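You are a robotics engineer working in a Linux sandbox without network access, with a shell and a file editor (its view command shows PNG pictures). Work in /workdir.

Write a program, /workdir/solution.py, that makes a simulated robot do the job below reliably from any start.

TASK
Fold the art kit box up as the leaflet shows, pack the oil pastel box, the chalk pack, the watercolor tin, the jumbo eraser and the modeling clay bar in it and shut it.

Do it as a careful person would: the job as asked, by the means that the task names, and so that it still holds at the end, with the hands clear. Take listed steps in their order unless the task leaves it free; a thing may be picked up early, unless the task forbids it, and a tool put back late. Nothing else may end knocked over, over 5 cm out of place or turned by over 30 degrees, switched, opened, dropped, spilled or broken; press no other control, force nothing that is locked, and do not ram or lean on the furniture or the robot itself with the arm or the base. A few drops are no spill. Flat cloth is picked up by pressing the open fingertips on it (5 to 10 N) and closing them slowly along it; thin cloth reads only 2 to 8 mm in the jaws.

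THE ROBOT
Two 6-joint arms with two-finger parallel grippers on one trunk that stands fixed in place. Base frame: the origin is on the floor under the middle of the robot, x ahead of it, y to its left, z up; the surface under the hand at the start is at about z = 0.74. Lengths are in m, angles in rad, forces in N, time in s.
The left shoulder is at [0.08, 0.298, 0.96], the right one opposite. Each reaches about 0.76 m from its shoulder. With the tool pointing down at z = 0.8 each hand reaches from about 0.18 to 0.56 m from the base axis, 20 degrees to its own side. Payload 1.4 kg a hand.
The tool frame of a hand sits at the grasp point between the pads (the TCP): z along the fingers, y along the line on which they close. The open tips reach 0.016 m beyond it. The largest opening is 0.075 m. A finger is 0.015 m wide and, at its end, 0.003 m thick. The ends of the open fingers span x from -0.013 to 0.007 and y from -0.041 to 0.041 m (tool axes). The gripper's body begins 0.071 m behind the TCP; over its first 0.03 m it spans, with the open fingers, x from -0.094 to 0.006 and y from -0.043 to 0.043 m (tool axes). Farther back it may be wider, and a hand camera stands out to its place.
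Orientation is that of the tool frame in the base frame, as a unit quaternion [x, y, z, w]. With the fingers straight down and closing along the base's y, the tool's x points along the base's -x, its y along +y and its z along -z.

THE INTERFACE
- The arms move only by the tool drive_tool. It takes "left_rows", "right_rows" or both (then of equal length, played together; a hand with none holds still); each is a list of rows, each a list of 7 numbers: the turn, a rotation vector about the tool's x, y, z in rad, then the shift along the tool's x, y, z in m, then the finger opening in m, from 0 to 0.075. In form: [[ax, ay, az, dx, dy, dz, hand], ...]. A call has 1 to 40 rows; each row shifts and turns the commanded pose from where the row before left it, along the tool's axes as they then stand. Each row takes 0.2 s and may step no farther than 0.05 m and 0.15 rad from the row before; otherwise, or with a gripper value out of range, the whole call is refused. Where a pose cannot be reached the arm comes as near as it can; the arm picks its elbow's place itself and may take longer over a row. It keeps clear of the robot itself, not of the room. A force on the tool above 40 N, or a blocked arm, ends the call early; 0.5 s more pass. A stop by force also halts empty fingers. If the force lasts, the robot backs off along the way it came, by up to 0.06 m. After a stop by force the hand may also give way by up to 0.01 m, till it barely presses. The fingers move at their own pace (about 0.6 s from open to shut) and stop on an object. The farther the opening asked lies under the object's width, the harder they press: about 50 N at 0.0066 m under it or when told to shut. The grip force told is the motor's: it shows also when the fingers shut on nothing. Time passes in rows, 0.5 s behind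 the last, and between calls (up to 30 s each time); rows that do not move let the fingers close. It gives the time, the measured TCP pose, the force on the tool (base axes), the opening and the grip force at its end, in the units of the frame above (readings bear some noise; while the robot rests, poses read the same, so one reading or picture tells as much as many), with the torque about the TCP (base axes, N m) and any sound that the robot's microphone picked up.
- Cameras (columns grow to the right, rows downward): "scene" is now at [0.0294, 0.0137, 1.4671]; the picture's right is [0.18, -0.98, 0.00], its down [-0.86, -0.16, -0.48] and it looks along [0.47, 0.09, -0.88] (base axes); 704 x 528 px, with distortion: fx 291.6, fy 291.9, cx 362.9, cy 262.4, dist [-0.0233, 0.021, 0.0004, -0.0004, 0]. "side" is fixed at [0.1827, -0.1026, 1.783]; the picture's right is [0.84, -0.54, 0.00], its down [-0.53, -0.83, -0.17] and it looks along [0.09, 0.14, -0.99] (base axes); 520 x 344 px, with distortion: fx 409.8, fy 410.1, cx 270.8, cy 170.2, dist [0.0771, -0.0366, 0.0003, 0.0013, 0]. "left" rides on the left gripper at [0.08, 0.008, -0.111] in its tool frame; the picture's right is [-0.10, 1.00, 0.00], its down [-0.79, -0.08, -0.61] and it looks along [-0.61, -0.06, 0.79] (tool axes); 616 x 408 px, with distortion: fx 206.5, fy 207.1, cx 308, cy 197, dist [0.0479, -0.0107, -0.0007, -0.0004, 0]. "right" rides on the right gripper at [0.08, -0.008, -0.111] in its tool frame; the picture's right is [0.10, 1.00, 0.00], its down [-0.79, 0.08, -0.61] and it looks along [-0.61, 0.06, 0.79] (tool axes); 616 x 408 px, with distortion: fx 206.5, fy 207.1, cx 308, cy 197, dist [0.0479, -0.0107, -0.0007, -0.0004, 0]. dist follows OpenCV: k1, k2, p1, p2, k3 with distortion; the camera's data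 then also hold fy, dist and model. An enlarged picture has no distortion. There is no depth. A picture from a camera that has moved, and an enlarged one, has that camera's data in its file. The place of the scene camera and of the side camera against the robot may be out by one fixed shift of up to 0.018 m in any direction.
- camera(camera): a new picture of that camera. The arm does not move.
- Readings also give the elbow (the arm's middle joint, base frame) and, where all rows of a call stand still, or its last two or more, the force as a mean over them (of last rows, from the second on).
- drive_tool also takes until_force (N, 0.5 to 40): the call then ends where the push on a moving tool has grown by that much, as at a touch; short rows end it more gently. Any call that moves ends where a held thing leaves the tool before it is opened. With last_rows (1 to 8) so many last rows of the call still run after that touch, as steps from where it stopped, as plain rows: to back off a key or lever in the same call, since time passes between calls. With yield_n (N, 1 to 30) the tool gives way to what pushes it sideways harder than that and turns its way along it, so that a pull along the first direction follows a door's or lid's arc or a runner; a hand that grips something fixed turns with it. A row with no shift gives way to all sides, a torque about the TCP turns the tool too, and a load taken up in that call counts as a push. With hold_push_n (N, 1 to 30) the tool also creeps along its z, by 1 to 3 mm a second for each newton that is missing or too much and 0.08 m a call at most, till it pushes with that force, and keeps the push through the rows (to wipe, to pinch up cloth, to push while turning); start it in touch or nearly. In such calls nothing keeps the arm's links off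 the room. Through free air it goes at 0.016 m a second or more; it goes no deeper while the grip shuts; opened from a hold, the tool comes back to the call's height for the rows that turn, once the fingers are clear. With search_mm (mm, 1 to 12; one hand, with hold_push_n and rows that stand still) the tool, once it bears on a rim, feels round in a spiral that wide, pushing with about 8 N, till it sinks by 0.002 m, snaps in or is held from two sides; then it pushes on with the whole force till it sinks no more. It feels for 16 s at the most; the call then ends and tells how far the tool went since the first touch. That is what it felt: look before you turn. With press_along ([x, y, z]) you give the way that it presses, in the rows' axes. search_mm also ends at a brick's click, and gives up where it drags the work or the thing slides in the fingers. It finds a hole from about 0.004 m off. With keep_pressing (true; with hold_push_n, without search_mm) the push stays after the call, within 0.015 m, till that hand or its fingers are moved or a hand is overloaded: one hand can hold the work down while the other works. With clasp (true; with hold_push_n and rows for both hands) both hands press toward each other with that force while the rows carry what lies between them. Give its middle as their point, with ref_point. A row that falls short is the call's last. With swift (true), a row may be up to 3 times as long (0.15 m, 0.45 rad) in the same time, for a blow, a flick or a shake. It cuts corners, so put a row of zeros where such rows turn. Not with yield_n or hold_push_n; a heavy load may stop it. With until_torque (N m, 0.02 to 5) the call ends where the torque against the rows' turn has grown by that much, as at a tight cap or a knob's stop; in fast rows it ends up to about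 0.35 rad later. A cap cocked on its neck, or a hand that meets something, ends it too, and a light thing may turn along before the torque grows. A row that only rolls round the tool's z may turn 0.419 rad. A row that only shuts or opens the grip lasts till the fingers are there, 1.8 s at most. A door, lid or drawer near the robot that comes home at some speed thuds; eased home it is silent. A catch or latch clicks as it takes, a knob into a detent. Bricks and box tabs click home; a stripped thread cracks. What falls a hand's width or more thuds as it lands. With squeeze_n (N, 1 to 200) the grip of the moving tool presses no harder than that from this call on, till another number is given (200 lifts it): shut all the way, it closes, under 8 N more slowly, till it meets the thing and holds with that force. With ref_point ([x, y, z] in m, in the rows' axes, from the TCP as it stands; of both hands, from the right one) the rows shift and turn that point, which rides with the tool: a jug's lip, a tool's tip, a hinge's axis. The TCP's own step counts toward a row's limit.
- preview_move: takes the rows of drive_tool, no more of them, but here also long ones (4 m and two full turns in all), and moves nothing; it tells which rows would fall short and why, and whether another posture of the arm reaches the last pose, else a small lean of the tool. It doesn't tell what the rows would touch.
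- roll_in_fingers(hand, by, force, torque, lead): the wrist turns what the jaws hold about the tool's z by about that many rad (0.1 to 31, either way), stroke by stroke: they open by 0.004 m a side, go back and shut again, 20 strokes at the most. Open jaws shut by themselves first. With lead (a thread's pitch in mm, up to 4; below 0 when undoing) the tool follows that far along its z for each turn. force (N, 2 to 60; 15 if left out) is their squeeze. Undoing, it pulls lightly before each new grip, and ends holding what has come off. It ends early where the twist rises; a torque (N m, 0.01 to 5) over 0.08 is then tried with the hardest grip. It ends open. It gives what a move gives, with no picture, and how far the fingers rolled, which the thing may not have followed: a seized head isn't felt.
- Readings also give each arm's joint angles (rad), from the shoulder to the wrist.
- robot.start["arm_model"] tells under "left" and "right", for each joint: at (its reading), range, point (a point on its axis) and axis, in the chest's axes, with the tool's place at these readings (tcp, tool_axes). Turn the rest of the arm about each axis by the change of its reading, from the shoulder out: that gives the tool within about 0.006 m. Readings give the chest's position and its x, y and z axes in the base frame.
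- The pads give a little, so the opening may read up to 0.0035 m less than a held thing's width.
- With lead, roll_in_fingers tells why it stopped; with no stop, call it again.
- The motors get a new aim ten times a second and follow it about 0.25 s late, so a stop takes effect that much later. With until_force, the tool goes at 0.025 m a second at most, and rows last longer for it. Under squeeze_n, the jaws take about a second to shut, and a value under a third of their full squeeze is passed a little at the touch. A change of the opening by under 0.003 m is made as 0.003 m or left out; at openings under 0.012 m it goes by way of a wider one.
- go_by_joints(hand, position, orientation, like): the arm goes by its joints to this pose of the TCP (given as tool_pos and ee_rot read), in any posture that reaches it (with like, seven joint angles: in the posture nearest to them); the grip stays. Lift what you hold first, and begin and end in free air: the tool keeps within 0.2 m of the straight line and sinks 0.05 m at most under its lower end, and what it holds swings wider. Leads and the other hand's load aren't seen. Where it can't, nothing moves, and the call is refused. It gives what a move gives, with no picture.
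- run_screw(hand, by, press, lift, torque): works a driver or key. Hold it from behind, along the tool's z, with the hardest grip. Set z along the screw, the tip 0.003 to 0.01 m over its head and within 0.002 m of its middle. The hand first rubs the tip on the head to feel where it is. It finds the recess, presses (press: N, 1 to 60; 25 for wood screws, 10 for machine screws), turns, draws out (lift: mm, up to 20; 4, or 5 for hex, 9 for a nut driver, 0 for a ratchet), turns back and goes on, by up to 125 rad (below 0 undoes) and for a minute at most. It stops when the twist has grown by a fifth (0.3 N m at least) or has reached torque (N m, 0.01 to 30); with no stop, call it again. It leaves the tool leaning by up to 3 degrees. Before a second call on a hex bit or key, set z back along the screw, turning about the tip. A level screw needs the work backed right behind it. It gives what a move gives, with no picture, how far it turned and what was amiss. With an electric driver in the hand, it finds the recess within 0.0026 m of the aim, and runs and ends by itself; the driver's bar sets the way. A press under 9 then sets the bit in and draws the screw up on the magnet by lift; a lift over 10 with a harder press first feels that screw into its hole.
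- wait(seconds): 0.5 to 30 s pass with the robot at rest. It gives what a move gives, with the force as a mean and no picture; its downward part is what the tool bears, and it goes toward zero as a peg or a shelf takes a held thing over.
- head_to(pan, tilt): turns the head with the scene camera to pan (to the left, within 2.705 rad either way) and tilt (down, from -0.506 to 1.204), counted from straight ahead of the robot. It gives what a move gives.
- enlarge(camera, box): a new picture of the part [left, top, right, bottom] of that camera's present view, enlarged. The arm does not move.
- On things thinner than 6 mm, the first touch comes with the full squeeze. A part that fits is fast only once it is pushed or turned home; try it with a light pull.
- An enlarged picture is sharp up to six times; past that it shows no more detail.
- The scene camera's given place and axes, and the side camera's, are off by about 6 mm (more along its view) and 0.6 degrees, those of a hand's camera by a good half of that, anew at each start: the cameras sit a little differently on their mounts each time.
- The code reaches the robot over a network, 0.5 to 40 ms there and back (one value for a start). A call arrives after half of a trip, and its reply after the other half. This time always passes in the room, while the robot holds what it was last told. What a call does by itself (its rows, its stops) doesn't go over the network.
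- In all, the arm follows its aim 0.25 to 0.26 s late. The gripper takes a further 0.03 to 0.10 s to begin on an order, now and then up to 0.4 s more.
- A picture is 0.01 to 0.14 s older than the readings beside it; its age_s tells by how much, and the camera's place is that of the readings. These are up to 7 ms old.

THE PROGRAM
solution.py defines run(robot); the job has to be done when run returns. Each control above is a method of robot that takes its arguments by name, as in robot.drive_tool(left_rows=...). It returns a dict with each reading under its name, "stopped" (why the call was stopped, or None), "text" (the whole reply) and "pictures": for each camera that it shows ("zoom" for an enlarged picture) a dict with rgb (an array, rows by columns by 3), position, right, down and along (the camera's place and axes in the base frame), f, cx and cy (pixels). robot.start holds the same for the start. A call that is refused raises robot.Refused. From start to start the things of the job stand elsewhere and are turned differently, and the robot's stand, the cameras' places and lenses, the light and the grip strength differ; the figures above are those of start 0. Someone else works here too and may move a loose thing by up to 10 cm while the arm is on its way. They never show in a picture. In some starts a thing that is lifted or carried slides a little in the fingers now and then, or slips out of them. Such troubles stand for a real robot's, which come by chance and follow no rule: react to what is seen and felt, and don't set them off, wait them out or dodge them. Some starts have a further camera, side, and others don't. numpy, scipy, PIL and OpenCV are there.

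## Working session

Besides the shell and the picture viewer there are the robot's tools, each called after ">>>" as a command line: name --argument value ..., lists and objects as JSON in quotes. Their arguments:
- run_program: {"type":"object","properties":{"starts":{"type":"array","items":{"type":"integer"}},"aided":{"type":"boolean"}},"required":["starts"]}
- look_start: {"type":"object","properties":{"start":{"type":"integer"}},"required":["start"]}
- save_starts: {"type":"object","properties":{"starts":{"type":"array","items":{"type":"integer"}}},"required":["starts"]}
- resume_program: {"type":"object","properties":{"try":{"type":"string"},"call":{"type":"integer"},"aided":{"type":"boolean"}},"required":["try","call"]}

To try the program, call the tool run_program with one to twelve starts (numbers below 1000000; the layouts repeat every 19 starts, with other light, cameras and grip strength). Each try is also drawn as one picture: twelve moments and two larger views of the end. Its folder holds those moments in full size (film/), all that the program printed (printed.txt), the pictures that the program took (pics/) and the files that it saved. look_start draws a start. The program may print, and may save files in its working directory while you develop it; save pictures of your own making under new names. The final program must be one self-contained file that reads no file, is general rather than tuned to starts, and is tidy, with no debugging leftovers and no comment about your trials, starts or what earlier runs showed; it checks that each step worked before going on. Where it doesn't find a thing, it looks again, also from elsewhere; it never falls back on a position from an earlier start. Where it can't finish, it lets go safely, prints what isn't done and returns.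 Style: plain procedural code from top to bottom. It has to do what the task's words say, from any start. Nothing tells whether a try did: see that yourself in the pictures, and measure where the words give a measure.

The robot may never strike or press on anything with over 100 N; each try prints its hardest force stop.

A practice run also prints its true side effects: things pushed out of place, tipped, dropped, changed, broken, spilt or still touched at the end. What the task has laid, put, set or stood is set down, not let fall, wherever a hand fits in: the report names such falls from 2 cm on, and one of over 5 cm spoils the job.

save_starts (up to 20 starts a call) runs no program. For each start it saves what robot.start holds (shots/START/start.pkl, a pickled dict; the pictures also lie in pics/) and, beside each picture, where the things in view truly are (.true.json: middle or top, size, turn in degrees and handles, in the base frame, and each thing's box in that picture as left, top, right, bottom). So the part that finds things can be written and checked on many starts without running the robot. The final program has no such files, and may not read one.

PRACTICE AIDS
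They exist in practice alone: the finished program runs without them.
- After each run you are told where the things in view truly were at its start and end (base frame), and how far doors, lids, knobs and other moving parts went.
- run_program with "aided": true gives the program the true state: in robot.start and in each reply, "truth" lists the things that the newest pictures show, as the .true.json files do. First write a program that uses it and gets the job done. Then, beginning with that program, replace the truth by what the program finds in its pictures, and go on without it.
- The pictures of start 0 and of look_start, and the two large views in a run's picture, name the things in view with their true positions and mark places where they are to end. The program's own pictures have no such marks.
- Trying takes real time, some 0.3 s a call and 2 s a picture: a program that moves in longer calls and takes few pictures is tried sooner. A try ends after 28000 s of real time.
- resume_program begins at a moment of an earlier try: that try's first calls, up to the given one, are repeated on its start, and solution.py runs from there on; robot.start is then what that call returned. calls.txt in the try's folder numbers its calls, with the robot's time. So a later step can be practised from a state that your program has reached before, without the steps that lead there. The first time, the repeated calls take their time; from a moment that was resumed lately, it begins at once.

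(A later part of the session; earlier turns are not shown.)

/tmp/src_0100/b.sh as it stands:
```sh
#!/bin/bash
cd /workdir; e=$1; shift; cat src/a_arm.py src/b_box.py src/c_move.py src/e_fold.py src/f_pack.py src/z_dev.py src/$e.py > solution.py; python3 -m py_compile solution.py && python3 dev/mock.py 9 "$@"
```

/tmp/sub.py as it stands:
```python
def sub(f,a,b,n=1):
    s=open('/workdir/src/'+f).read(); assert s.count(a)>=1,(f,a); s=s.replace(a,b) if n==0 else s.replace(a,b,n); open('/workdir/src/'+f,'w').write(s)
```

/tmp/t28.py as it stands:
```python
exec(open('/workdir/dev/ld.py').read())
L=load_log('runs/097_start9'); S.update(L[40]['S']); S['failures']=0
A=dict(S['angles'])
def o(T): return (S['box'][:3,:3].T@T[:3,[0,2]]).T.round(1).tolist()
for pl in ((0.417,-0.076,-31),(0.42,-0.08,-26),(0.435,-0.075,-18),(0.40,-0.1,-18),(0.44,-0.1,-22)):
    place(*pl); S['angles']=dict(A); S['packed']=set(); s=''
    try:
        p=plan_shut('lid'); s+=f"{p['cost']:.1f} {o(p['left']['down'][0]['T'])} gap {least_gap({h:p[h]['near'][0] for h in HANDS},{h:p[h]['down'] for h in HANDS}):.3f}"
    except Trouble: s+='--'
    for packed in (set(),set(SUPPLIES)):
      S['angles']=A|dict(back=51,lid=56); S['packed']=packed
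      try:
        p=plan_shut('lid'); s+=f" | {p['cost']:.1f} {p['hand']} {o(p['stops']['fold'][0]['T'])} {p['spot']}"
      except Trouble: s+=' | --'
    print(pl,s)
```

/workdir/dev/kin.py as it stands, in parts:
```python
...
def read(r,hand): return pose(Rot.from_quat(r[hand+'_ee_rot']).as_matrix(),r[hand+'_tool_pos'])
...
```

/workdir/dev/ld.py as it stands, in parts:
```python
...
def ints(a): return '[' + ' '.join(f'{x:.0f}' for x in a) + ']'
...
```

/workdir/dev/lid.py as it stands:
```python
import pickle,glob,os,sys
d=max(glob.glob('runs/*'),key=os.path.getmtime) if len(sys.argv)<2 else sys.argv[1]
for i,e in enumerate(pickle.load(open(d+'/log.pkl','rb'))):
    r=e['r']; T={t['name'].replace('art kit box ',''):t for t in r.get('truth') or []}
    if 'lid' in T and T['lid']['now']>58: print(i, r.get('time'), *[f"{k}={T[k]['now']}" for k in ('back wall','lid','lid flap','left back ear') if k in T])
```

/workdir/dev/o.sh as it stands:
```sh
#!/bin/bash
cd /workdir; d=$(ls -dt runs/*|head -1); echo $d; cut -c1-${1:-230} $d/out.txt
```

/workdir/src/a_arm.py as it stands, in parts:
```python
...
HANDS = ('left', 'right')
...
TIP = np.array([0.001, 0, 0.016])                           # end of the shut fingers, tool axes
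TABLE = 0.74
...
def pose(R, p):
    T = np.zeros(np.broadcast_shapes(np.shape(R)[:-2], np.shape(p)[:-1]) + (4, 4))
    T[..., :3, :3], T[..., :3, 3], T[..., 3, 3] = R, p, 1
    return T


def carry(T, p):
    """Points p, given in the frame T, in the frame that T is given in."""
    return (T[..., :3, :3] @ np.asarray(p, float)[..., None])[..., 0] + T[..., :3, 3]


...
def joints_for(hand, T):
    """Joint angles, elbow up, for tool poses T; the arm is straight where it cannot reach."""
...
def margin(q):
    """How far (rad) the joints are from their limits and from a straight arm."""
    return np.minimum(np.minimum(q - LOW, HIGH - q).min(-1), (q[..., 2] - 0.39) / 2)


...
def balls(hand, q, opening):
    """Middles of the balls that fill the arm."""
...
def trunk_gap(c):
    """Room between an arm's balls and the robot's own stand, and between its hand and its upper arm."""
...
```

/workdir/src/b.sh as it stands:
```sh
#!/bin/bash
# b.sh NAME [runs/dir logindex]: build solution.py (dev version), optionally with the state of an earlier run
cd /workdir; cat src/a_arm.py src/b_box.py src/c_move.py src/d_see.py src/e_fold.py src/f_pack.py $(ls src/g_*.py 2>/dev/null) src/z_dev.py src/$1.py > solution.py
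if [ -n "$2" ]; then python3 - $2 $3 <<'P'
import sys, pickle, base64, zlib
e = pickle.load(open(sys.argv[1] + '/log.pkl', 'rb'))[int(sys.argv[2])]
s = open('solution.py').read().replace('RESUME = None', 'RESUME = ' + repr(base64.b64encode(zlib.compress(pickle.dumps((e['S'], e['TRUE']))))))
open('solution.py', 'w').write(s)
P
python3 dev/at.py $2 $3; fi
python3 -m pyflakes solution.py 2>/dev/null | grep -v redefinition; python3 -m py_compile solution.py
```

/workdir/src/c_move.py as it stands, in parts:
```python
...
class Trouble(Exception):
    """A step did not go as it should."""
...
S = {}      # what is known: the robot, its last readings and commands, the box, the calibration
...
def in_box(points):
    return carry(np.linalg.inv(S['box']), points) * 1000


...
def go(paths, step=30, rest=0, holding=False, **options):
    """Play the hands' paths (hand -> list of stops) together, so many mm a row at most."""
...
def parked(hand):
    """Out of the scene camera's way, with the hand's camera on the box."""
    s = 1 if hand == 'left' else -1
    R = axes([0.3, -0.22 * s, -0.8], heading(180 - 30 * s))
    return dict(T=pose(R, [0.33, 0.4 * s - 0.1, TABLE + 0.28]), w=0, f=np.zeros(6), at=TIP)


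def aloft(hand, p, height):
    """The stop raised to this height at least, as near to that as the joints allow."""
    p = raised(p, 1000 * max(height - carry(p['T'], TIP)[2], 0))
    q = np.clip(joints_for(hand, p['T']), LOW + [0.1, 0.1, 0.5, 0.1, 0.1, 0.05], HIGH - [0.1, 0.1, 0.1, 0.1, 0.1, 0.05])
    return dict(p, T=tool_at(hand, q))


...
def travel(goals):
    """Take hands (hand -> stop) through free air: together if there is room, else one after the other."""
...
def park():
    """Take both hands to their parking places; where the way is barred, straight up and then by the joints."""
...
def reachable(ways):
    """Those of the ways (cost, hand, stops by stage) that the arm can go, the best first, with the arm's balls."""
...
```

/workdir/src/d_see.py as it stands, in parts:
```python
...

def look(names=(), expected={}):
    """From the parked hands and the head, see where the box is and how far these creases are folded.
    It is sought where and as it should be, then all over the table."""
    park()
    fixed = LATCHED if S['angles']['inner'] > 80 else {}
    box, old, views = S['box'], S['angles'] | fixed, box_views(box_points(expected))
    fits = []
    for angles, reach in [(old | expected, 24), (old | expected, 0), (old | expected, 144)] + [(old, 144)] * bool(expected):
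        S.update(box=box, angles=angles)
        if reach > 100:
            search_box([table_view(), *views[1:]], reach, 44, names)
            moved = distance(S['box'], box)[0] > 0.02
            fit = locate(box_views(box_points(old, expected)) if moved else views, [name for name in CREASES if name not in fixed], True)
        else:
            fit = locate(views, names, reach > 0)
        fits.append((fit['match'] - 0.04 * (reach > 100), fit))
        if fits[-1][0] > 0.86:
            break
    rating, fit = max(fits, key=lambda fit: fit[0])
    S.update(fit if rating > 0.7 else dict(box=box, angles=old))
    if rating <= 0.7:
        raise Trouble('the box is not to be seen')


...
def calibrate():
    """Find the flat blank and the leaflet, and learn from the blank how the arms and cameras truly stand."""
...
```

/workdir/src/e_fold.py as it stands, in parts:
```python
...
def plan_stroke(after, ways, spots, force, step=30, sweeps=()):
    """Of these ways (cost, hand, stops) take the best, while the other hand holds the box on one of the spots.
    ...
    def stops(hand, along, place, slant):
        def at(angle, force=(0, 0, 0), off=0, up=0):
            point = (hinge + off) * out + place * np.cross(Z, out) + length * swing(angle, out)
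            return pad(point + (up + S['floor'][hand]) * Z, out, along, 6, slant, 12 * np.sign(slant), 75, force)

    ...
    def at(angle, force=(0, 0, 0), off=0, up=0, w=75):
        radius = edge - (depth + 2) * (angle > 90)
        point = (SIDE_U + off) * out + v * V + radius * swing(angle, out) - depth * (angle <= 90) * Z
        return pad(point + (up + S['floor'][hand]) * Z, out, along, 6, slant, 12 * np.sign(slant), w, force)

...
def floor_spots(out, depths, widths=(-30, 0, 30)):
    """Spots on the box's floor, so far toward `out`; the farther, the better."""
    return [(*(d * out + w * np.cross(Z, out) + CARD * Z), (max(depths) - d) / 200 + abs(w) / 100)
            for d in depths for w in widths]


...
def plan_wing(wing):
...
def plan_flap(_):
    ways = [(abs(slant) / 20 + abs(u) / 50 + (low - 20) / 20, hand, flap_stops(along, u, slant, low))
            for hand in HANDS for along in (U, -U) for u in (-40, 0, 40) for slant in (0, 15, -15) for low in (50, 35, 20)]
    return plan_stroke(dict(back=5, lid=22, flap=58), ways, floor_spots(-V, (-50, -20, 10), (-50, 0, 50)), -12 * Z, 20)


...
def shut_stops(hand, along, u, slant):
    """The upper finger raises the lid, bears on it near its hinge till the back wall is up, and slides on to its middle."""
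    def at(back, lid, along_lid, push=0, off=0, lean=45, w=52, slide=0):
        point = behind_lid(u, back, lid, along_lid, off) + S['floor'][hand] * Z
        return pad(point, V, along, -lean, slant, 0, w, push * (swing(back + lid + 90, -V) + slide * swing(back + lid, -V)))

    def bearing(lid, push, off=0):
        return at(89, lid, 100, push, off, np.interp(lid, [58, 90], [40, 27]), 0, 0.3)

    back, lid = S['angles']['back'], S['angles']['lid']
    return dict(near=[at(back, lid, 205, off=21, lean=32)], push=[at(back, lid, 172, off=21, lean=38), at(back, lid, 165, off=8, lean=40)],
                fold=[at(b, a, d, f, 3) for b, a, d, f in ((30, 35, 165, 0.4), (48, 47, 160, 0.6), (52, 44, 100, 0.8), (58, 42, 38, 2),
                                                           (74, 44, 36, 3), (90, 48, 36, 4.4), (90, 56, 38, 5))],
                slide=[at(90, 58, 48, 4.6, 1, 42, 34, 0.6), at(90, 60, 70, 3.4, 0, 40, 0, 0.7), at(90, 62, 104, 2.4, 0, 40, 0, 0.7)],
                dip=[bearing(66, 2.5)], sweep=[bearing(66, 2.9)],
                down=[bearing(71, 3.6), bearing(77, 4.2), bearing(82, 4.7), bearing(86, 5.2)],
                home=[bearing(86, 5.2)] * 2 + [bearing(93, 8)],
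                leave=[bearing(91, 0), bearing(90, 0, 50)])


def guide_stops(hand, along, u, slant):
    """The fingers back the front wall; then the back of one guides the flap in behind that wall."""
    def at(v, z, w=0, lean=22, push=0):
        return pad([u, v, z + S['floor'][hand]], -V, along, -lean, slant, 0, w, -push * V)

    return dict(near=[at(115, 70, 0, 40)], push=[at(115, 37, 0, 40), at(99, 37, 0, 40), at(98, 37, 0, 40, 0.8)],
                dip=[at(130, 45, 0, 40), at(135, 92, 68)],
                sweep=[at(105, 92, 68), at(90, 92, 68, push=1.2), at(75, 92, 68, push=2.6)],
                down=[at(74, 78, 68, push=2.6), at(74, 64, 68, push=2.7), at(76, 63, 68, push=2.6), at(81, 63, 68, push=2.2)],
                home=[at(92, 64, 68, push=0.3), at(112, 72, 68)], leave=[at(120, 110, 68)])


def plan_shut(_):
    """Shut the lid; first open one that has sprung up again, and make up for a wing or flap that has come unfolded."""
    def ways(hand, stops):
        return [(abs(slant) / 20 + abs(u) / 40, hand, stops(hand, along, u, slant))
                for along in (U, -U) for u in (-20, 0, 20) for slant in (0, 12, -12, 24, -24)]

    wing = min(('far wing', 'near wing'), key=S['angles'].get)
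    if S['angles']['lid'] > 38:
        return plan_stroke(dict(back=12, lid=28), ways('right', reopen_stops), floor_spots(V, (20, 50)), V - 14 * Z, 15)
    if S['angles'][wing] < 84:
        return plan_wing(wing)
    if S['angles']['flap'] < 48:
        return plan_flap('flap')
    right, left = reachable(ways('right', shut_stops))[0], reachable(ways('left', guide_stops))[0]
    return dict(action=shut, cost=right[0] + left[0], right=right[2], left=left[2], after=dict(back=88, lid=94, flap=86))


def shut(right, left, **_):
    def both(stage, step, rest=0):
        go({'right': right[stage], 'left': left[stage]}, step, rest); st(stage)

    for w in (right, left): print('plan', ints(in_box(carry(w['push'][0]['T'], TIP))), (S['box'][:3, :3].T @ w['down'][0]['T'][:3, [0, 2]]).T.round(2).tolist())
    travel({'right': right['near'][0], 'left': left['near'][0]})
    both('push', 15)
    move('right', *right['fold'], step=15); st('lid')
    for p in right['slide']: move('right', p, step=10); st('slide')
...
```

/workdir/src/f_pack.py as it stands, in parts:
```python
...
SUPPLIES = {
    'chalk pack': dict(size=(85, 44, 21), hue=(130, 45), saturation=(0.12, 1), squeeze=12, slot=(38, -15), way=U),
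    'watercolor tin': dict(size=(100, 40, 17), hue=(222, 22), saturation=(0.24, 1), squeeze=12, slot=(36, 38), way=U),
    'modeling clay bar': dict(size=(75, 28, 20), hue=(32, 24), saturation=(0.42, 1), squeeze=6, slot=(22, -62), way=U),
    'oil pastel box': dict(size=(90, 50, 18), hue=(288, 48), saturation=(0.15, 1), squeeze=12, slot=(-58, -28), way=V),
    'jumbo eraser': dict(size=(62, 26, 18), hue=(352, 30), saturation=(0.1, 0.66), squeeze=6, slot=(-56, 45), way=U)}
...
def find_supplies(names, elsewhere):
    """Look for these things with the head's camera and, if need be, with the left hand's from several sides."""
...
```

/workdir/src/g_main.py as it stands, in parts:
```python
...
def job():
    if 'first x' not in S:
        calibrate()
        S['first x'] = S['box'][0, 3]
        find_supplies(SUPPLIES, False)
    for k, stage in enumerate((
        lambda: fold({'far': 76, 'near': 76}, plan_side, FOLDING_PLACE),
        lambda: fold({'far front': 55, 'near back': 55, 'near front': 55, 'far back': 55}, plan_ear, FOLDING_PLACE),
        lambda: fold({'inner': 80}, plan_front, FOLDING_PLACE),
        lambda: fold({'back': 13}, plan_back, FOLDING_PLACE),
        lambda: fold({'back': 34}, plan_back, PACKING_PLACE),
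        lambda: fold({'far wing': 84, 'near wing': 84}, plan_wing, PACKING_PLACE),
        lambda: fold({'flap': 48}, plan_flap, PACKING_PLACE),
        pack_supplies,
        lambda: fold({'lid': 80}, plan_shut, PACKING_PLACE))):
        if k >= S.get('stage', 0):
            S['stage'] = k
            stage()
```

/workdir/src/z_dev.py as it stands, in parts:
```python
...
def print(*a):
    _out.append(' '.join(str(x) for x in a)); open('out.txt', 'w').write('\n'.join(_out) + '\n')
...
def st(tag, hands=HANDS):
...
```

View /tmp/m.png

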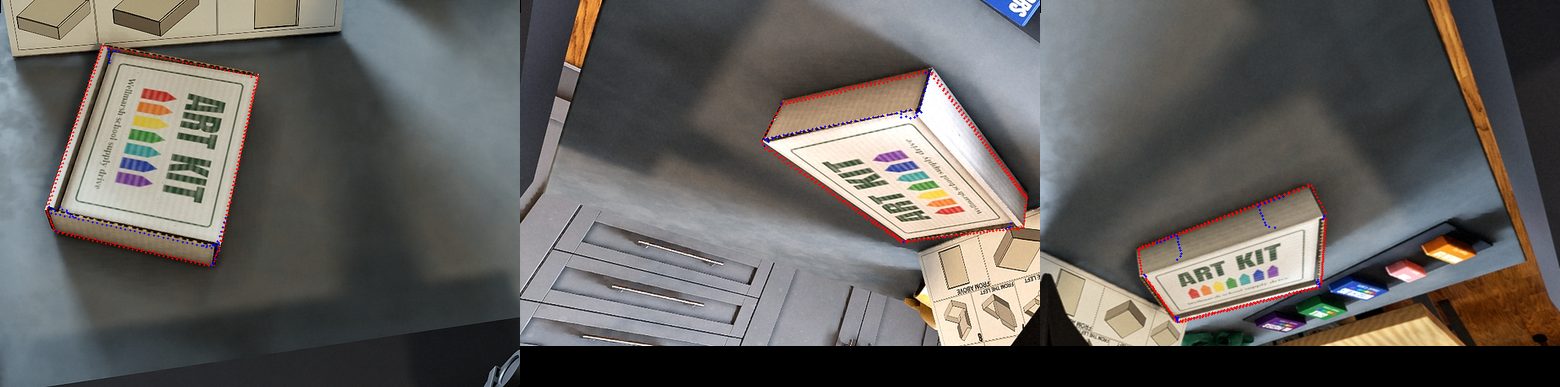

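```bash
cd /workdir; cat src/f_pack.py
```

```text
# ---------------------------------------------------------------- sliding things over the table

def drag(spots, shift, push):
    """Press the shut fingers on one of these spots and draw what lies under them along by `shift` (box frame)."""
    ways, cloud = [], box_cloud(S['angles'])
    for hand in HANDS:
        options = holds(hand, spots, -push * Z, cloud)
        for k in range(0, len(options['cost']), len(options['cost']) // 120 + 1):
            spot, R = options['spot'][k] + S['floor'][hand] * Z, options['R'][k]
            pull = push * (0.4 * unit(shift) - Z)
            ways.append((options['cost'][k], hand, dict(
                near=[stop(spot + 14 * Z, R)], land=[stop(spot + z * Z, R) for z in (9, 6.5, 4, 1.5, -1)],
                pull=[stop(spot, R, force=-push * Z), stop(spot, R, force=pull), stop(spot + shift, R, force=pull)],
                leave=[stop(spot + shift, R, force=-push * Z), stop(spot + shift, R), stop(spot + shift + 15 * Z, R)])))
    _, hand, way, _ = reachable(ways)[0]
    print('plan drag', hand, ints(in_box(carry(way['near'][0]['T'], TIP))), ints(shift), (S['box'][:3, :3].T @ way['near'][0]['T'][:3, [0, 2]]).T.round(2).tolist())
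    travel({hand: way['near'][0], OTHER[hand]: parked(OTHER[hand])})
    move(hand, *way['land'], *way['pull'], *way['leave'], step=8); st('dragged', [hand])


def carry_box(goal):
    """Take the box by a side wall and slide it to this place."""
    shifts = [between(S['box'], goal, t) @ np.linalg.inv(S['box']) for t in np.linspace(0, 1.08, 6)]

    def stops(hand, side, along, v, slant):
        point = on_panel(side, ((SIDE_U + 29) * (1 if side == 'far' else -1), v)) + S['floor'][hand] * Z
        grip = stop(point, axes(swing(slant, -Z, -along), swing(slant, along, -Z)))
        way = [dict(grip, T=shift @ grip['T']) for shift in shifts]
        return dict(near=[raised(grip, 45, 40)], take=[raised(grip, 0, 40)] + [grip] * 4, slide=way,
                    leave=[raised(way[-1], 0, 30)] * 3 + [raised(way[-1], 45, 30)])

    def with_lid(cost, hand, stops, c):
        ends = np.array([c[0, 1], carry(np.linalg.inv(shifts[-1]), c[0, -2])])
        return cost + 200 * max(0.015 - (lid.query(ends)[0] - RADII).min(), 0)

    lid = box_cloud(S['angles'], names=('lid', 'flap', 'far wing', 'near wing'))
    ways = reachable([(abs(slant - 10) / 20 + abs(v) / 40, hand, stops(hand, side, along, v, slant))
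                      for side in ('far', 'near') if S['angles'][side] > 70 for hand in HANDS
                      for along in (V, -V) for v in (-20, 0, 20) for slant in (-10, 0, 10, 20, 30)])
    _, hand, way, _ = min(ways, key=lambda way: with_lid(*way))
    print('plan carry', hand, ints(in_box(carry(way['near'][0]['T'], TIP))))
    travel({hand: way['near'][0], OTHER[hand]: parked(OTHER[hand])})
    move(hand, *way['take'], *way['slide'], *way['leave'], step=15); st('left')


def has_wall():
    return max(S['angles']['far'], S['angles']['near']) > 70


def move_box(goal):
    if has_wall():
        carry_box(goal)
    else:
        drag([(u, v, CARD, np.hypot(u, v + 70) / 80) for u in (-40, 0) for v in (-70, -30, 10)], in_box(goal[:3, 3]), 8)
    S['box'] = goal


def place_costs(places, best):
    """How unfit these places (x, y, degrees) are for the box: off the best one, or too near the other things."""
    boxes = pose(turn(2, np.radians(places[:, 2])), places * [1, 1, 0] + TABLE * Z)
    rim = carry(frames_for(angle_row())[RIM_PANEL], RIM)[::3]
    points = carry(boxes[:, None], rim / 1000)
    costs = np.linalg.norm((places - best) / [0.025, 0.04, 10], axis=1) + 200 * np.maximum(0.015 - leaflet_gap(points).min(1), 0)
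    if S['supplies']:
        mat = np.concatenate([carry(T, grid(span(0.07, 0.02), span(0.02, 0.02), [0])) for T in S['supplies'].values()])
        gaps = cKDTree(mat[:, :2]).query(points[:, rim[:, 2] < 40, :2], distance_upper_bound=0.05)[0].min(1)
        costs += 200 * np.maximum((0.03 if S['angles']['top'] < 25 else 0.015) - gaps, 0) + 15 * (gaps < 0.01)
    return boxes, costs


def best_plan(planner, names, best, moves):
    """The plan for folding one of these creases, and the place where the box should lie for it."""
    here = S['box']
    now = np.array([*here[:2, 3], np.degrees(np.arctan2(here[1, 0], here[0, 0]))])
    places = np.r_[[now], grid(np.arange(max(0.33, S['first x'] - 0.09), 0.47, 0.0125), np.arange(-0.26, -0.06, 0.02),
                               np.arange(-36, 13, 4.) if has_wall() else now[2:])]
    boxes, costs = place_costs(places, best)
    costs[1:] += (1.5 if has_wall() else 5) + 2 * moves + whim(len(costs) - 1) - S['failures']
    found, tried = (np.inf,), []
    for k in np.argsort(costs):
        if costs[k] + 1.5 > found[0] or len(tried) >= (10 if found[0] < np.inf else 40):
            break
        if k == 0 or all(np.abs((places[k] - other) / [0.02, 0.03, 7]).max() > 1 for other in tried):
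            tried.append(places[k])
            S['box'] = boxes[k]
            for name in names:
                with suppress(Trouble):
                    plan = planner(name)
                    found = min(found, (costs[k] + plan['cost'], plan, boxes[k] if k else None), key=lambda f: f[0])
                    if plan['cost'] < 2.5:
                        break
    S['box'] = here
    if len(found) == 1:
        raise NoPosture('no posture found')
    return found[1:]


# ---------------------------------------------------------------- packing

MAT = 5.0
# Length, width and height; hue and its leeway; range of saturation; the squeeze that it takes; its place and way in the box.
SUPPLIES = {
    'chalk pack': dict(size=(85, 44, 21), hue=(130, 45), saturation=(0.12, 1), squeeze=12, slot=(38, -15), way=U),
    'watercolor tin': dict(size=(100, 40, 17), hue=(222, 22), saturation=(0.24, 1), squeeze=12, slot=(36, 38), way=U),
    'modeling clay bar': dict(size=(75, 28, 20), hue=(32, 24), saturation=(0.42, 1), squeeze=6, slot=(22, -62), way=U),
    'oil pastel box': dict(size=(90, 50, 18), hue=(288, 48), saturation=(0.15, 1), squeeze=12, slot=(-58, -28), way=V),
    'jumbo eraser': dict(size=(62, 26, 18), hue=(352, 30), saturation=(0.1, 0.66), squeeze=6, slot=(-56, 45), way=U)}


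def likeness(view, name):
    """How much each pixel looks like a thing's colour, or like white print or glare on it."""
    def disc(mm):
        return cv2.getStructuringElement(cv2.MORPH_ELLIPSE, (int(mm * view['scale']) | 1,) * 2)

    hue, saturation, value = cv2.split(cv2.cvtColor(view['rgb'].astype(np.float32), cv2.COLOR_RGB2HSV))
    (middle, leeway), (least, most) = SUPPLIES[name]['hue'], SUPPLIES[name]['saturation']
    like = np.prod(np.clip([3 - 3 * np.abs((hue - middle + 180) % 360 - 180) / leeway, (saturation - least) / 0.1,
                            (most - saturation) / 0.1 + 1, (saturation * value - 12) / 12], 0, 1), 0)
    like = cv2.morphologyEx(like, cv2.MORPH_OPEN, disc(1.5))
    pale = np.clip((value * (1 - saturation) - 150) / 60, 0, 0.7)
    return cv2.morphologyEx(np.maximum(like, np.minimum(pale, cv2.dilate(like, disc(12)))), cv2.MORPH_CLOSE, disc(15))


def spot_supply(view, name, around, reach):
    """The pose (x along its length) of this thing near a point of the room, or None: a patch of its colour
    and shape, with white print on it and nothing gaudy around it."""
    half = np.array(SUPPLIES[name]['size']) / 2000
    origin = pose(np.eye(3), [*around[:2], TABLE + MAT / 1000 + half[2]])
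    like, white, gaudy = likeness(view, name), view['rgb'].min(2).astype(float), np.ptp(view['rgb'], axis=2).astype(float)
    sharp = cv2.GaussianBlur(like, (0, 0), 1.2 * view['scale'])
    ends, sides = (grid([-1, 1], [-0.7, -0.25, 0.25, 0.7])[:, k] for k in ([0, 1], [1, 0]))

    def ring(mm, level):
        return np.c_[np.r_[ends, sides] * half[:2] + mm / 1000 * np.trunc(np.r_[ends, sides]), np.full(16, level * half[2])]

    def seen(image, rows, *points):
        spots = pixels(view, carry(slid(origin, rows)[:, None], np.concatenate(points)), view['eye'])
        return np.where(((spots > 0) & (spots < image.shape[::-1])).all(-1), sample(image, spots), 0.4)

    def fit(rows):
        like = seen(sharp, rows, ring(-9, 1), ring(-2.5, 1), ring(2.5, 1), ring(2.5, -1)).reshape(-1, 4, 4, 4)
        steps = like[:, :2].mean((1, 3)) - like[:, 2:].min(1).mean(2)
        return (steps.mean(1) + np.minimum(steps.min(1), 0.5)) / 1.5

    places = span(1000 * reach, 5)
    rows = grid(places, places, [0])
    plan = seen(sharp, rows, [half * Z]).reshape(len(places), -1)
    blobs = gaussian_filter(plan, 95 * half[0]) - 0.7 * gaussian_filter(plan, 190 * half[0])
    rows = rows[np.argsort(-(blobs * (blobs == maximum_filter(blobs, 7))).ravel())[:7]]
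    for steps in (grid(span(12, 6), span(12, 6), span(84, 12)), *[k * grid(*[span(2, 1)] * 3) for k in (3, 2, 1)]):
        rows = np.array([best_of(row + steps, fit) for row in rows])
    lettering = np.diff(np.percentile(seen(white, rows, grid(span(0.8, 0.1), span(0.8, 0.2), [1]) * half), [30, 92], 1), axis=0)[0]
    beside = seen(gaudy, rows, ring(5, 1), ring(5, -1)).reshape(-1, 2, 4, 4).min(1).mean(2).max(1)
    merits = fit(rows) - np.maximum(50 - lettering, 0) / 150 - np.maximum(beside - 45, 0) / 100 - np.hypot(*rows.T[:2]) / 2500
    k = merits.argmax()
    S['fit'] = merits[k]; S['features'] = np.array([fit(rows)[k], lettering[k], 0, beside[k]])
    return slid(origin, rows[k]) if merits[k] > 0.55 else None


def find_supplies(names, elsewhere):
    """Look for these things with the head's camera and, if need be, with the left hand's from several sides."""
    def search(view, around, reach):
        for name in set(names) - set(found):
            T = spot_supply(view, name, S['supplies'][name][:3, 3] if name in S['supplies'] else around, reach)
            found.update({} if T is None else {name: T})

    found, around = {}, np.array([0.42, 0.2, TABLE])
    search(take_view('scene', around + grid([-0.27, 0.3], [-0.45, 0.3], [0])), around, 0.32)
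    if len(found) >= 2:
        around = np.median([T[:3, 3] for T in found.values()], 0)
    for x in (0.22, 0.4, 0.6) * elsewhere:
        if len(found) < len(names):
            area = grid([x - 0.06, x, x + 0.06], around[1] + span(0.1, 0.05), [TABLE])
            tips = grid([0.25, 0.33, 0.41, 0.49], [around[1], around[1] + 0.08], [TABLE + 0.15])
            travel({'left': view_stops('left', tips, area, 1)[0]})
            search(take_view('left', np.r_[area - 0.06 * (U + V), area + 0.06 * (U + V)]), area.mean(0), 0.2)
    S['supplies'].update(found)
    return found


def lies_in_box(name):
    length, width, _ = SUPPLIES[name]['size']
    corners = in_box(carry(S['supplies'][name], grid([-length, length], [-width, width], [0]) / 2000))
    return np.all(np.abs(corners[:, :2]) < [SIDE_U + 2, FRONT_V + 2])


def packing_stops(hand, name, middle, length, slot, slant, lean):
    """Take a thing (its middle's place under it, the way of its length) across its width and set it on its slot."""
    width = SUPPLIES[name]['size'][1]

    def at(foot, along, w, up=0, leaning=0, press=0):
        down = swing(leaning, swing(slant, -Z, -along), np.cross(Z, along))
        low = 4 + abs(np.sin(np.radians(leaning))) * width / 2
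        return stop(foot + (low + up + S['floor'][hand]) * Z, axes(down, swing(slant, along, -Z)), w, -press * Z)

    place, wide = np.array([*SUPPLIES[name]['slot'], CARD]), min(width + 22, 75)
    over = [at(middle, length, 0, 66), at(place, slot, 0, 66)]
    q = np.linspace(*[joints_for(hand, p['T']) for p in over], 12)[1:-1]
    across = [dict(over[0], T=pose(turn(2, np.arctan2(*T[1::-1, 1]) - np.arctan2(*over[0]['T'][1::-1, 1]))
                                   @ over[0]['T'][:3, :3], [*T[:2, 3], over[0]['T'][2, 3]])) for T in tool_at(hand, q)]
    return dict(near=[at(middle, length, 75, 45, lean)], down=[at(middle, length, wide, 30, lean), at(middle, length, wide, 0, lean)],
                grip=[at(middle, length, 0, 0, lean)], lift=[at(middle, length, 0, 15, lean), over[0]],
                across=across + over[1:], lower=[at(place, slot, 0, 8)], land=[at(place, slot, 0, -2), at(place, slot, 0, -2, press=2)],
                leave=[at(place, slot, width + 5, -1)] * 4 + [at(place, slot, width + 5, 25), at(place, slot, width + 5, 66)])


def packing_way(name):
    """The hand and its way for packing a thing; an awkward one only when drawing the thing nearer has failed."""
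    T = np.linalg.inv(S['box']) @ S['supplies'][name]
    middle = T[:3, 3] * [1000, 1000, 0] + MAT * Z
    leans = np.degrees(np.arcsin(span(10, 5) / SUPPLIES[name]['size'][1]))
    cost, hand, way, _ = reachable([(slant / 30 + abs(lean) / 5 + (hand == 'right'), hand,
                                     packing_stops(hand, name, middle, a * T[:3, 0], b * SUPPLIES[name]['way'], slant, lean))
                                    for hand in HANDS for a in (1, -1) for b in (1, -1) for slant in (0, 10, 20, 28)
                                    for lean in leans])[0]
    print('way', name, hand, round(cost, 1))
    if cost > 2.5 + 2 * S['failures']:
        raise NoPosture(f'the {name} is hard to reach')
    return hand, way


def pack(name):
    """Go over a thing, look at it closely, take it and set it in the box."""
    hand, way = packing_way(name)
    for _ in range(3):
        if distance(S['aim'][hand]['T'], way['near'][0]['T'])[0] > 0.01:
            travel({hand: way['near'][0], OTHER[hand]: parked(OTHER[hand])})
        before = S['supplies'][name]
        T = spot_supply(take_view(hand, carry(before, grid([-0.08, 0.07], [-0.1, 0.1], [0]))), name, before[:3, 3], 0.13)
        if T is None and name not in S['missed']:
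            S['missed'].add(name)
            raise Trouble(f'the {name} is not where it was')
        if T is None:
            break
        S['supplies'][name] = T
        print('seen', name, ints(1000 * (T - before)[:2, 3]), item_error(name))
        hand, way = packing_way(name)
        if np.all(np.array(distance(S['aim'][hand]['T'], way['near'][0]['T'])) < [0.02, 0.25]):
            break
    print('plan', name, hand, (S['box'][:3, :3].T @ way['land'][0]['T'][:3, [0, 2]]).T.round(2).tolist())
    move(hand, *way['near'], *way['down'], step=10); st('down', [hand])
    move(hand, *way['grip'], rest=7, squeeze_n=SUPPLIES[name]['squeeze']); st('grip', [hand])
    if abs(1000 * S['reading'][hand + '_gripper_width'] - SUPPLIES[name]['size'][1]) > 10:
        raise Trouble(f'no hold on the {name}')
    move(hand, *way['lift'], *way['across'], *way['lower'], holding=True, step=20); st('over', [hand])
    move(hand, *way['land'], holding=True, step=3); st('land', [hand])
    if S['reading'][hand + '_gripper_width'] < 0.012:
        raise Trouble(f'the {name} has slipped out')
    move(hand, *way['leave'], step=12, squeeze_n=200)
    S['supplies'][name] = S['box'] @ pose(axes(Z, SUPPLIES[name]['way']), np.array([*SUPPLIES[name]['slot'], CARD]) / 1000)
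    S['packed'].add(name)


def draw_in(name):
    """Draw a thing that lies too far off, or too near the stand, toward the middle of the left hand's reach."""
    T = S['supplies'][name]
    way = T[:3, 1] * np.sign(T[0, 1] * (0.4 - T[0, 3])) @ S['box'][:3, :3]
    top = in_box(T[:3, 3]) * [1, 1, 0] + (MAT + SUPPLIES[name]['size'][2]) * Z
    drag([(*(top + d * SUPPLIES[name]['size'][1] * way), d) for d in (0, 0.25)],
         np.clip(1300 * abs(T[0, 3] - 0.4) - 150, 60, 140) * way, 6)
```

```bash
cd /workdir; python3 - <<'P'
exec(open('/tmp/sub.py').read())
sub('e_fold.py','''                dip=[bearing(66, 2.5)], sweep=[bearing(66, 2.9)],
                down=[bearing(71, 3.6), bearing(77, 4.2), bearing(82, 4.7), bearing(86, 5.2)],
                home=[bearing(86, 5.2)] * 2 + [bearing(93, 8)],''','''                dip=[bearing(66, 2.8)], sweep=[bearing(66, 3), bearing(66, 3.4), bearing(66, 3.8)],
                down=[bearing(70, 4.8), bearing(75, 6.5), bearing(82, 9), bearing(88, 10.5)],
                home=[bearing(89, 10)] * 2 + [bearing(93, 9)],''')
s=open('src/e_fold.py').read()
a=s.index("    return dict(near=[at(115, 70, 0, 40)]"); b=s.index('def plan_shut')
s=s[:a]+'''    return dict(near=[at(115, 75, 0, 40)], push=[at(115, 42, 0, 40), at(99, 42, 0, 40), at(98, 42, 0, 40, 0.8)],
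                fold=[at(96, 42, 0, 40, push) for push in (0.8, 0.8, 0.8, 1.2, 1.8, 2.2, 2.4)],
                slide=[at(95, 42, 0, 40, push) for push in (3.4, 2.6, 1.6)],
                dip=[at(130, 50, 0, 40), at(135, 102, 68)],
                sweep=[at(105, 96, 68), at(89, 86, 68, push=1.4), at(75, 80, 68, push=2.7)],
                down=[at(74, 66, 68, push=2.9), at(74, 57, 68, push=2.9), at(75, 57, 68, push=2.8), at(77, 58, 68, push=2.4)],
                home=[at(87, 72, 68, push=0.3), at(112, 80, 68)], leave=[at(120, 110, 68)])


'''+s[b:]
a=s.index("def plan_shut"); 
s=s[:a]+'''def plan_shut(_):
    """Shut the lid; first open one that has sprung up again, and make up for a wing or flap that has come unfolded."""
    def ways(hand, stops, places):
        return [(abs(slant) / 20 + abs(u) / 40, hand, stops(hand, along, u, slant))
                for along in (U, -U) for u in places for slant in (0, 12, -12, 24, -24)]

    wing = min(('far wing', 'near wing'), key=S['angles'].get)
    if S['angles']['lid'] > 38:
        return plan_stroke(dict(back=12, lid=28), ways('right', reopen_stops, (-20, 0, 20)), floor_spots(V, (40, 60), (-50, 0, 50)), V - 14 * Z, 15)
    if S['angles'][wing] < 84:
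        return plan_wing(wing)
    if S['angles']['flap'] < 48:
        return plan_flap('flap')
    right = reachable(ways('right', shut_stops, (-20, 0, 20)))[0]
    u = in_box(carry(right[2]['push'][0]['T'], TIP))[0]
    left = reachable(ways('left', guide_stops, (u, u / 2)))[0]
    return dict(action=shut, cost=right[0] + left[0], right=right[2], left=left[2], after=dict(back=88, lid=94, flap=86))


def shut(right, left, **_):
    for w in (right, left): print('plan', ints(in_box(carry(w['push'][0]['T'], TIP))), (S['box'][:3, :3].T @ w['down'][0]['T'][:3, [0, 2]]).T.round(2).tolist())
    travel({'right': right['near'][0], 'left': left['near'][0]})
    for stage, step, rest in (('push', 15, 0), ('fold', 15, 0), ('slide', 10, 0), ('dip', 12, 2), ('sweep', 6, 2), ('down', 3, 5), ('home', 6, 4), ('leave', 15, 0)):
        go({'right': right[stage], 'left': left[stage]}, step, rest); st(stage)
'''
open('src/e_fold.py','w').write(s)
sub('e_fold.py',"ways('left', guide_stops, (u, u / 2))","ways('left', guide_stops, (u,))")
sub('g_main.py',"fold({'lid': 80}","fold({'lid': 74}")
# second look from elsewhere
sub('d_see.py','''def look(names=(), expected={}):
    """From the parked hands and the head, see where the box is and how far these creases are folded.
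    It is sought where and as it should be, then all over the table."""
    park()
    fixed''','''def find_box(names, expected):
    """Seek the box where and as it should be, then all over the table."""
    fixed''')
sub('d_see.py','''    if rating <= 0.7:
        raise Trouble('the box is not to be seen')
''','''    return rating > 0.7


def look(names=(), expected={}):
    """From the parked hands and the head, see where the box is and how far these creases are folded.
    If it is not found, the hands look from other places."""
    park()
    for ahead in (0.05, -0.04, 0):
        if find_box(names, expected):
            return
        travel({h: dict(parked(h), T=pose(np.eye(3), [ahead, 0, 0.6 * abs(ahead)]) @ parked(h)['T']) for h in HANDS})
    raise Trouble('the box is not to be seen')
''')
P
cat > /tmp/t31.py <<'P'
exec(open('/workdir/dev/ld.py').read())
for h in HANDS:
    for ahead in (0.05,-0.04,0):
        T=pose(np.eye(3), [ahead, 0, 0.6 * abs(ahead)]) @ parked(h)['T']; q=joints_for(h,T); print(h,ahead,margin(q).round(2),trunk_gap(balls(h,q,0)).round(3))
P
python3 /tmp/t31.py; python3 /tmp/t28.py; src/b.sh x13 runs/097_start9 40
```

```text
left 0.05 0.28 0.134
left -0.04 0.25 0.097
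left 0 0.39 0.114
right 0.05 -0.03 0.193
right -0.04 -0.0 0.168
right 0 0.12 0.187
(0.417, -0.076, -31) 2.8 [[-0.9, -0.0, -0.4], [0.4, -0.4, -0.8]] gap 0.039 | -- | --
(0.42, -0.08, -26) 1.3 [[-1.0, 0.0, -0.2], [0.2, -0.4, -0.9]] gap 0.039 | 3.9 right [[-1.0, 0.0, -0.2], [0.2, -0.1, -1.0]] [-50.  40.   3.] | 2.9 right [[-1.0, 0.0, -0.2], [0.2, -0.1, -1.0]] [36. 38. 20.]
(0.435, -0.075, -18) 0.6 [[-1.0, 0.0, -0.2], [0.2, -0.4, -0.9]] gap 0.037 | 3.7 right [[-1.0, 0.0, -0.2], [0.2, -0.1, -1.0]] [-50.  40.   3.] | 1.6 right [[-1.0, 0.0, -0.2], [0.2, -0.1, -1.0]] [36. 38. 20.]
(0.4, -0.1, -18) 1.4 [[-1.0, 0.0, 0.0], [-0.0, -0.4, -0.9]] gap 0.037 | 3.0 right [[-1.0, 0.0, -0.2], [0.2, -0.1, -1.0]] [-50.  40.   3.] | 1.9 right [[-1.0, 0.0, -0.2], [0.2, -0.1, -1.0]] [-58. -28.  21.]
(0.44, -0.1, -22) 0.7 [[-1.0, -0.0, -0.2], [0.2, -0.4, -0.9]] gap 0.036 | 3.4 right [[-1.0, -0.0, -0.2], [0.2, -0.1, -1.0]] [-50.  40.   3.] | 1.4 right [[-1.0, -0.0, -0.2], [0.2, -0.1, -1.0]] [36. 38. 20.]
log 40 enlarge None -> call ['601', '851.8', 's', 'enlarge']
```

>>> resume_program --try "runs/097_start9" --call 601 --aided true

```text
start 9: the program ran to its end; ended at 897 s after 25 calls; force stops 0; side effects: none; picture: runs/102_start9/film.png
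truly, at the start (base frame, m): art kit box middle [0.394, -0.123, 0.741], turned 172.0 degrees; oil pastel box middle [0.494, 0.243, 0.754], turned -76.0 degrees; art kit box inside top [0.394, -0.125, 0.743], turned 172.0 degrees; chalk pack middle [0.416, 0.239, 0.755], turned -80.0 degrees; watercolor tin middle [0.347, 0.213, 0.753], turned -76.0 degrees; jumbo eraser middle [0.281, 0.212, 0.754], turned -80.0 degrees; modeling clay bar middle [0.227, 0.188, 0.755], turned -76.0 degrees; art kit box right side middle [0.257, -0.105, 0.741], turned to 0.0 degrees (shut 90.0, open 0.0); art kit box right front ear middle [0.273, 0.012, 0.741], turned to -0.0 degrees (shut 90.0, open 0.0); art kit box front wall middle [0.41, -0.006, 0.741], turned to -0.0 degrees (shut 90.0, open 0.0); art kit box wall top middle [0.414, 0.024, 0.741], turned to -0.0 degrees (shut 90.0, open 0.0); supplies mat middle [0.366, 0.223, 0.742], turned -78.0 degrees; art kit box right back ear middle [0.242, -0.221, 0.741], turned to 0.0 degrees (shut 90.0, open 0.0); art kit box inner wall middle [0.418, 0.053, 0.741], turned to -0.0 degrees (shut 90.0, open 0.0); art kit box back wall middle [0.378, -0.24, 0.741], turned to -0.0 degrees (shut 90.0, open 0.0); art kit box left front ear middle [0.546, -0.025, 0.741], turned to -0.0 degrees (shut 90.0, open 0.0)
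truly, at the end (base frame, m): art kit box middle [0.427, -0.073, 0.741], turned 150.0 degrees; oil pastel box middle [0.494, 0.243, 0.754], turned -76.0 degrees; art kit box inside top [0.426, -0.075, 0.743], turned 150.0 degrees; chalk pack middle [0.416, 0.239, 0.755], turned -80.0 degrees; watercolor tin middle [0.347, 0.213, 0.753], turned -76.0 degrees; jumbo eraser middle [0.281, 0.212, 0.754], turned -80.0 degrees; modeling clay bar middle [0.227, 0.188, 0.755], turned -76.0 degrees; supplies mat middle [0.366, 0.223, 0.742], turned -78.0 degrees; art kit box wall top middle [0.471, 0.004, 0.795], turned to 83.9 degrees (shut 90.0, open 0.0); art kit box right side middle [0.33, -0.017, 0.768], turned to 89.6 degrees (shut 90.0, open 0.0); art kit box right lid wing middle [0.335, -0.025, 0.77], turned to 98.1 degrees (shut 90.0, open 0.0); art kit box front wall middle [0.473, 0.007, 0.768], turned to 89.5 degrees (shut 90.0, open 0.0); art kit box inner wall middle [0.469, 0.0, 0.769], turned to 95.3 degrees (shut 90.0, open 0.0); art kit box lid flap middle [0.467, -0.004, 0.766], turned to 85.4 degrees (shut 90.0, open 0.0); art kit box left back ear middle [0.454, -0.191, 0.768], turned to 89.7 degrees (shut 90.0, open 0.0); green school t-shirt middle [0.678, 0.244, 0.772], its own corners (two of the hem, then the upper outer ends) [[0.599, 0.24, 0.741], [0.671, 0.248, 0.741], [0.727, 0.146, 0.741], [0.623, 0.321, 0.741]], the middle of its top edge [0.762, 0.221, 0.745], 20% lying open
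truly, parts that move: art kit box right side turns from 90 (shut) to 0 (open) degrees: 0 at the start, 0 to 89.6 on the way, 89.6 at the end; art kit box right front ear turns from 90 (shut) to 0 (open) degrees: -0 at the start, -0 to 89.6 on the way, 89.6 at the end; art kit box front wall turns from 90 (shut) to 0 (open) degrees: -0 at the start, -0 to 89.6 on the way, 89.5 at the end; art kit box wall top turns from 90 (shut) to 0 (open) degrees: -0 at the start, -0 to 83.9 on the way, 83.9 at the end; art kit box right back ear turns from 90 (shut) to 0 (open) degrees: 0 at the start, 0 to 0 on the way, 0 at the end; art kit box inner wall turns from 90 (shut) to 0 (open) degrees: -0 at the start, -0 to 98.3 on the way, 95.3 at the end; art kit box back wall turns from 90 (shut) to 0 (open) degrees: -0 at the start, -0 to 90.5 on the way, 87.8 at the end; art kit box left front ear turns from 90 (shut) to 0 (open) degrees: -0 at the start, -0 to 89.6 on the way, 89.6 at the end
```

```bash
cd /workdir; dev/o.sh 200 | cut -c1-260; python3 dev/lid.py
```

```text
runs/102_start9
== 851.8 {'back': 88, 'lid': 94, 'flap': 86}
plan [17 -331 40] [[-0.98, -0.0, 0.21], [-0.17, 0.58, -0.8]]
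plan [17 115 42] [[-0.91, -0.0, -0.41], [0.38, -0.37, -0.85]]
2 push |l [14 92 35] e[-3 -6 -7] F[-0 1 1] w0 |r [19 -297 66] e[-1 2 1] F[1 -2 1] w52 |box [3 -3 2] -32 0 lid=22
3 fold |l [14 91 36] e[-3 -5 -6] F[-1 -1 1] w0 |r [22 -62 79] e[2 0 -2] F[-0 3 -4] w52 |box [4 -4 1] -31 0 far_back=90 back=90 lid=52
4 slide |l [16 98 36] e[-0 3 -6] F[-1 -2 2] w0 |r [23 0 104] e[3 1 -1] F[-0 2 -1] w0 |box [7 3 1] -30 0 top=84 inner=95 lid=60
5 dip |l [14 132 96] e[-3 -3 -6] F[-0 1 1] w68 |r [25 3 102] e[5 6 3] F[-0 1 -2] w0 |box [8 4 1] -30 0 far=89 lid=62
6 sweep |l [15 81 72] e[-2 6 -8] F[-0 -3 2] w68 |r [24 3 102] e[4 6 3] F[-0 2 -3] w0 |box [8 4 1] -29 0 flap=103
7 down |l [9 82 39] e[-8 5 -19] F[-0 -2 3] w68 |r [23 10 70] e[3 3 8] F[-1 5 -13] w0 |box [7 2 1] -29 0 lid=84 flap=105
8 home |l [11 110 64] e[-5 -2 -16] F[-0 1 2] w68 |r [25 14 53] e[5 7 0] F[-0 1 -7] w0 |box [7 8 1] -30 0 back=88 lid=94 flap=85
9 leave |l [14 118 105] e[-3 -2 -5] F[-0 1 1] w68 |r [20 7 107] e[0 1 -1] F[0 -0 1] w0 |box [7 8 1] -30 0 
look 0 @13 m0.98 0.426 -0.069 -29 back=87(88) lid=90(94) flap=64(85) | err [0 -0] -0.5
15 end 
end t 896.7
box 0.427 -0.073 -30 far=90 near=90 far_front=90 near_front=90 far_back=90 near_back=84 front=90 top=84 inner=95 back=88 lid=94 far_wing=97 near_wing=98 flap=85 {'kit': '[427 -73]', 'pastel': '[494 24
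4 866.8 back wall=90.5 lid=60.3 lid flap=57.6
5 869.3 back wall=90.5 lid=61.6 lid flap=57.6
6 872.9 back wall=90.5 lid=61.4 lid flap=102.9
7 877.8 lid=84.2 lid flap=104.8
8 881.2 back wall=87.8 lid=94.4 lid flap=85.4
9 883.3 back wall=87.8 lid=94.4 lid flap=85.4
```

```bash
cd /workdir; python3 - <<'P'
exec(open('/tmp/sub.py').read())
sub('e_fold.py',"home=[at(87, 72, 68, push=0.3), at(112, 80, 68)]","home=[at(85, 84, 68, push=0.8), at(112, 90, 68)]")
sub('d_see.py','''    for ahead in (0.05, -0.04, 0):
        if find_box(names, expected):
            return
        travel({h: dict(parked(h), T=pose(np.eye(3), [ahead, 0, 0.6 * abs(ahead)]) @ parked(h)['T']) for h in HANDS})
''','''    for height in (0.35, 0.42, 0):
        if find_box(names, expected):
            return
        travel({h: aloft(h, parked(h), TABLE + height) for h in HANDS})
''')
sub('d_see.py',"If it is not found, the hands look from other places.","If it is not found, the hands look again from higher up.")
P
cat > src/x14.py <<'P'
CRUTCH = 0
def main():
    t = time.time()
    calibrate()
    S['first x'] = S['box'][0, 3]
    find_supplies(SUPPLIES, False)
    look()
    print('real', round(t) % 10000, round(time.time() - t))
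P
src/b.sh x14; cat dev/oo.sh
```

```text
#!/bin/bash
# oo.sh N: the outputs of the last N runs, in short
cd /workdir; for d in $(ls -dt runs/*|head -$1); do echo $d $(ls -l --time-style=full-iso $d/out.txt | awk '{print substr($7,1,8)}'); cut -c1-${3:-220} $d/out.txt | grep -v "${2:-^$}"; done
```

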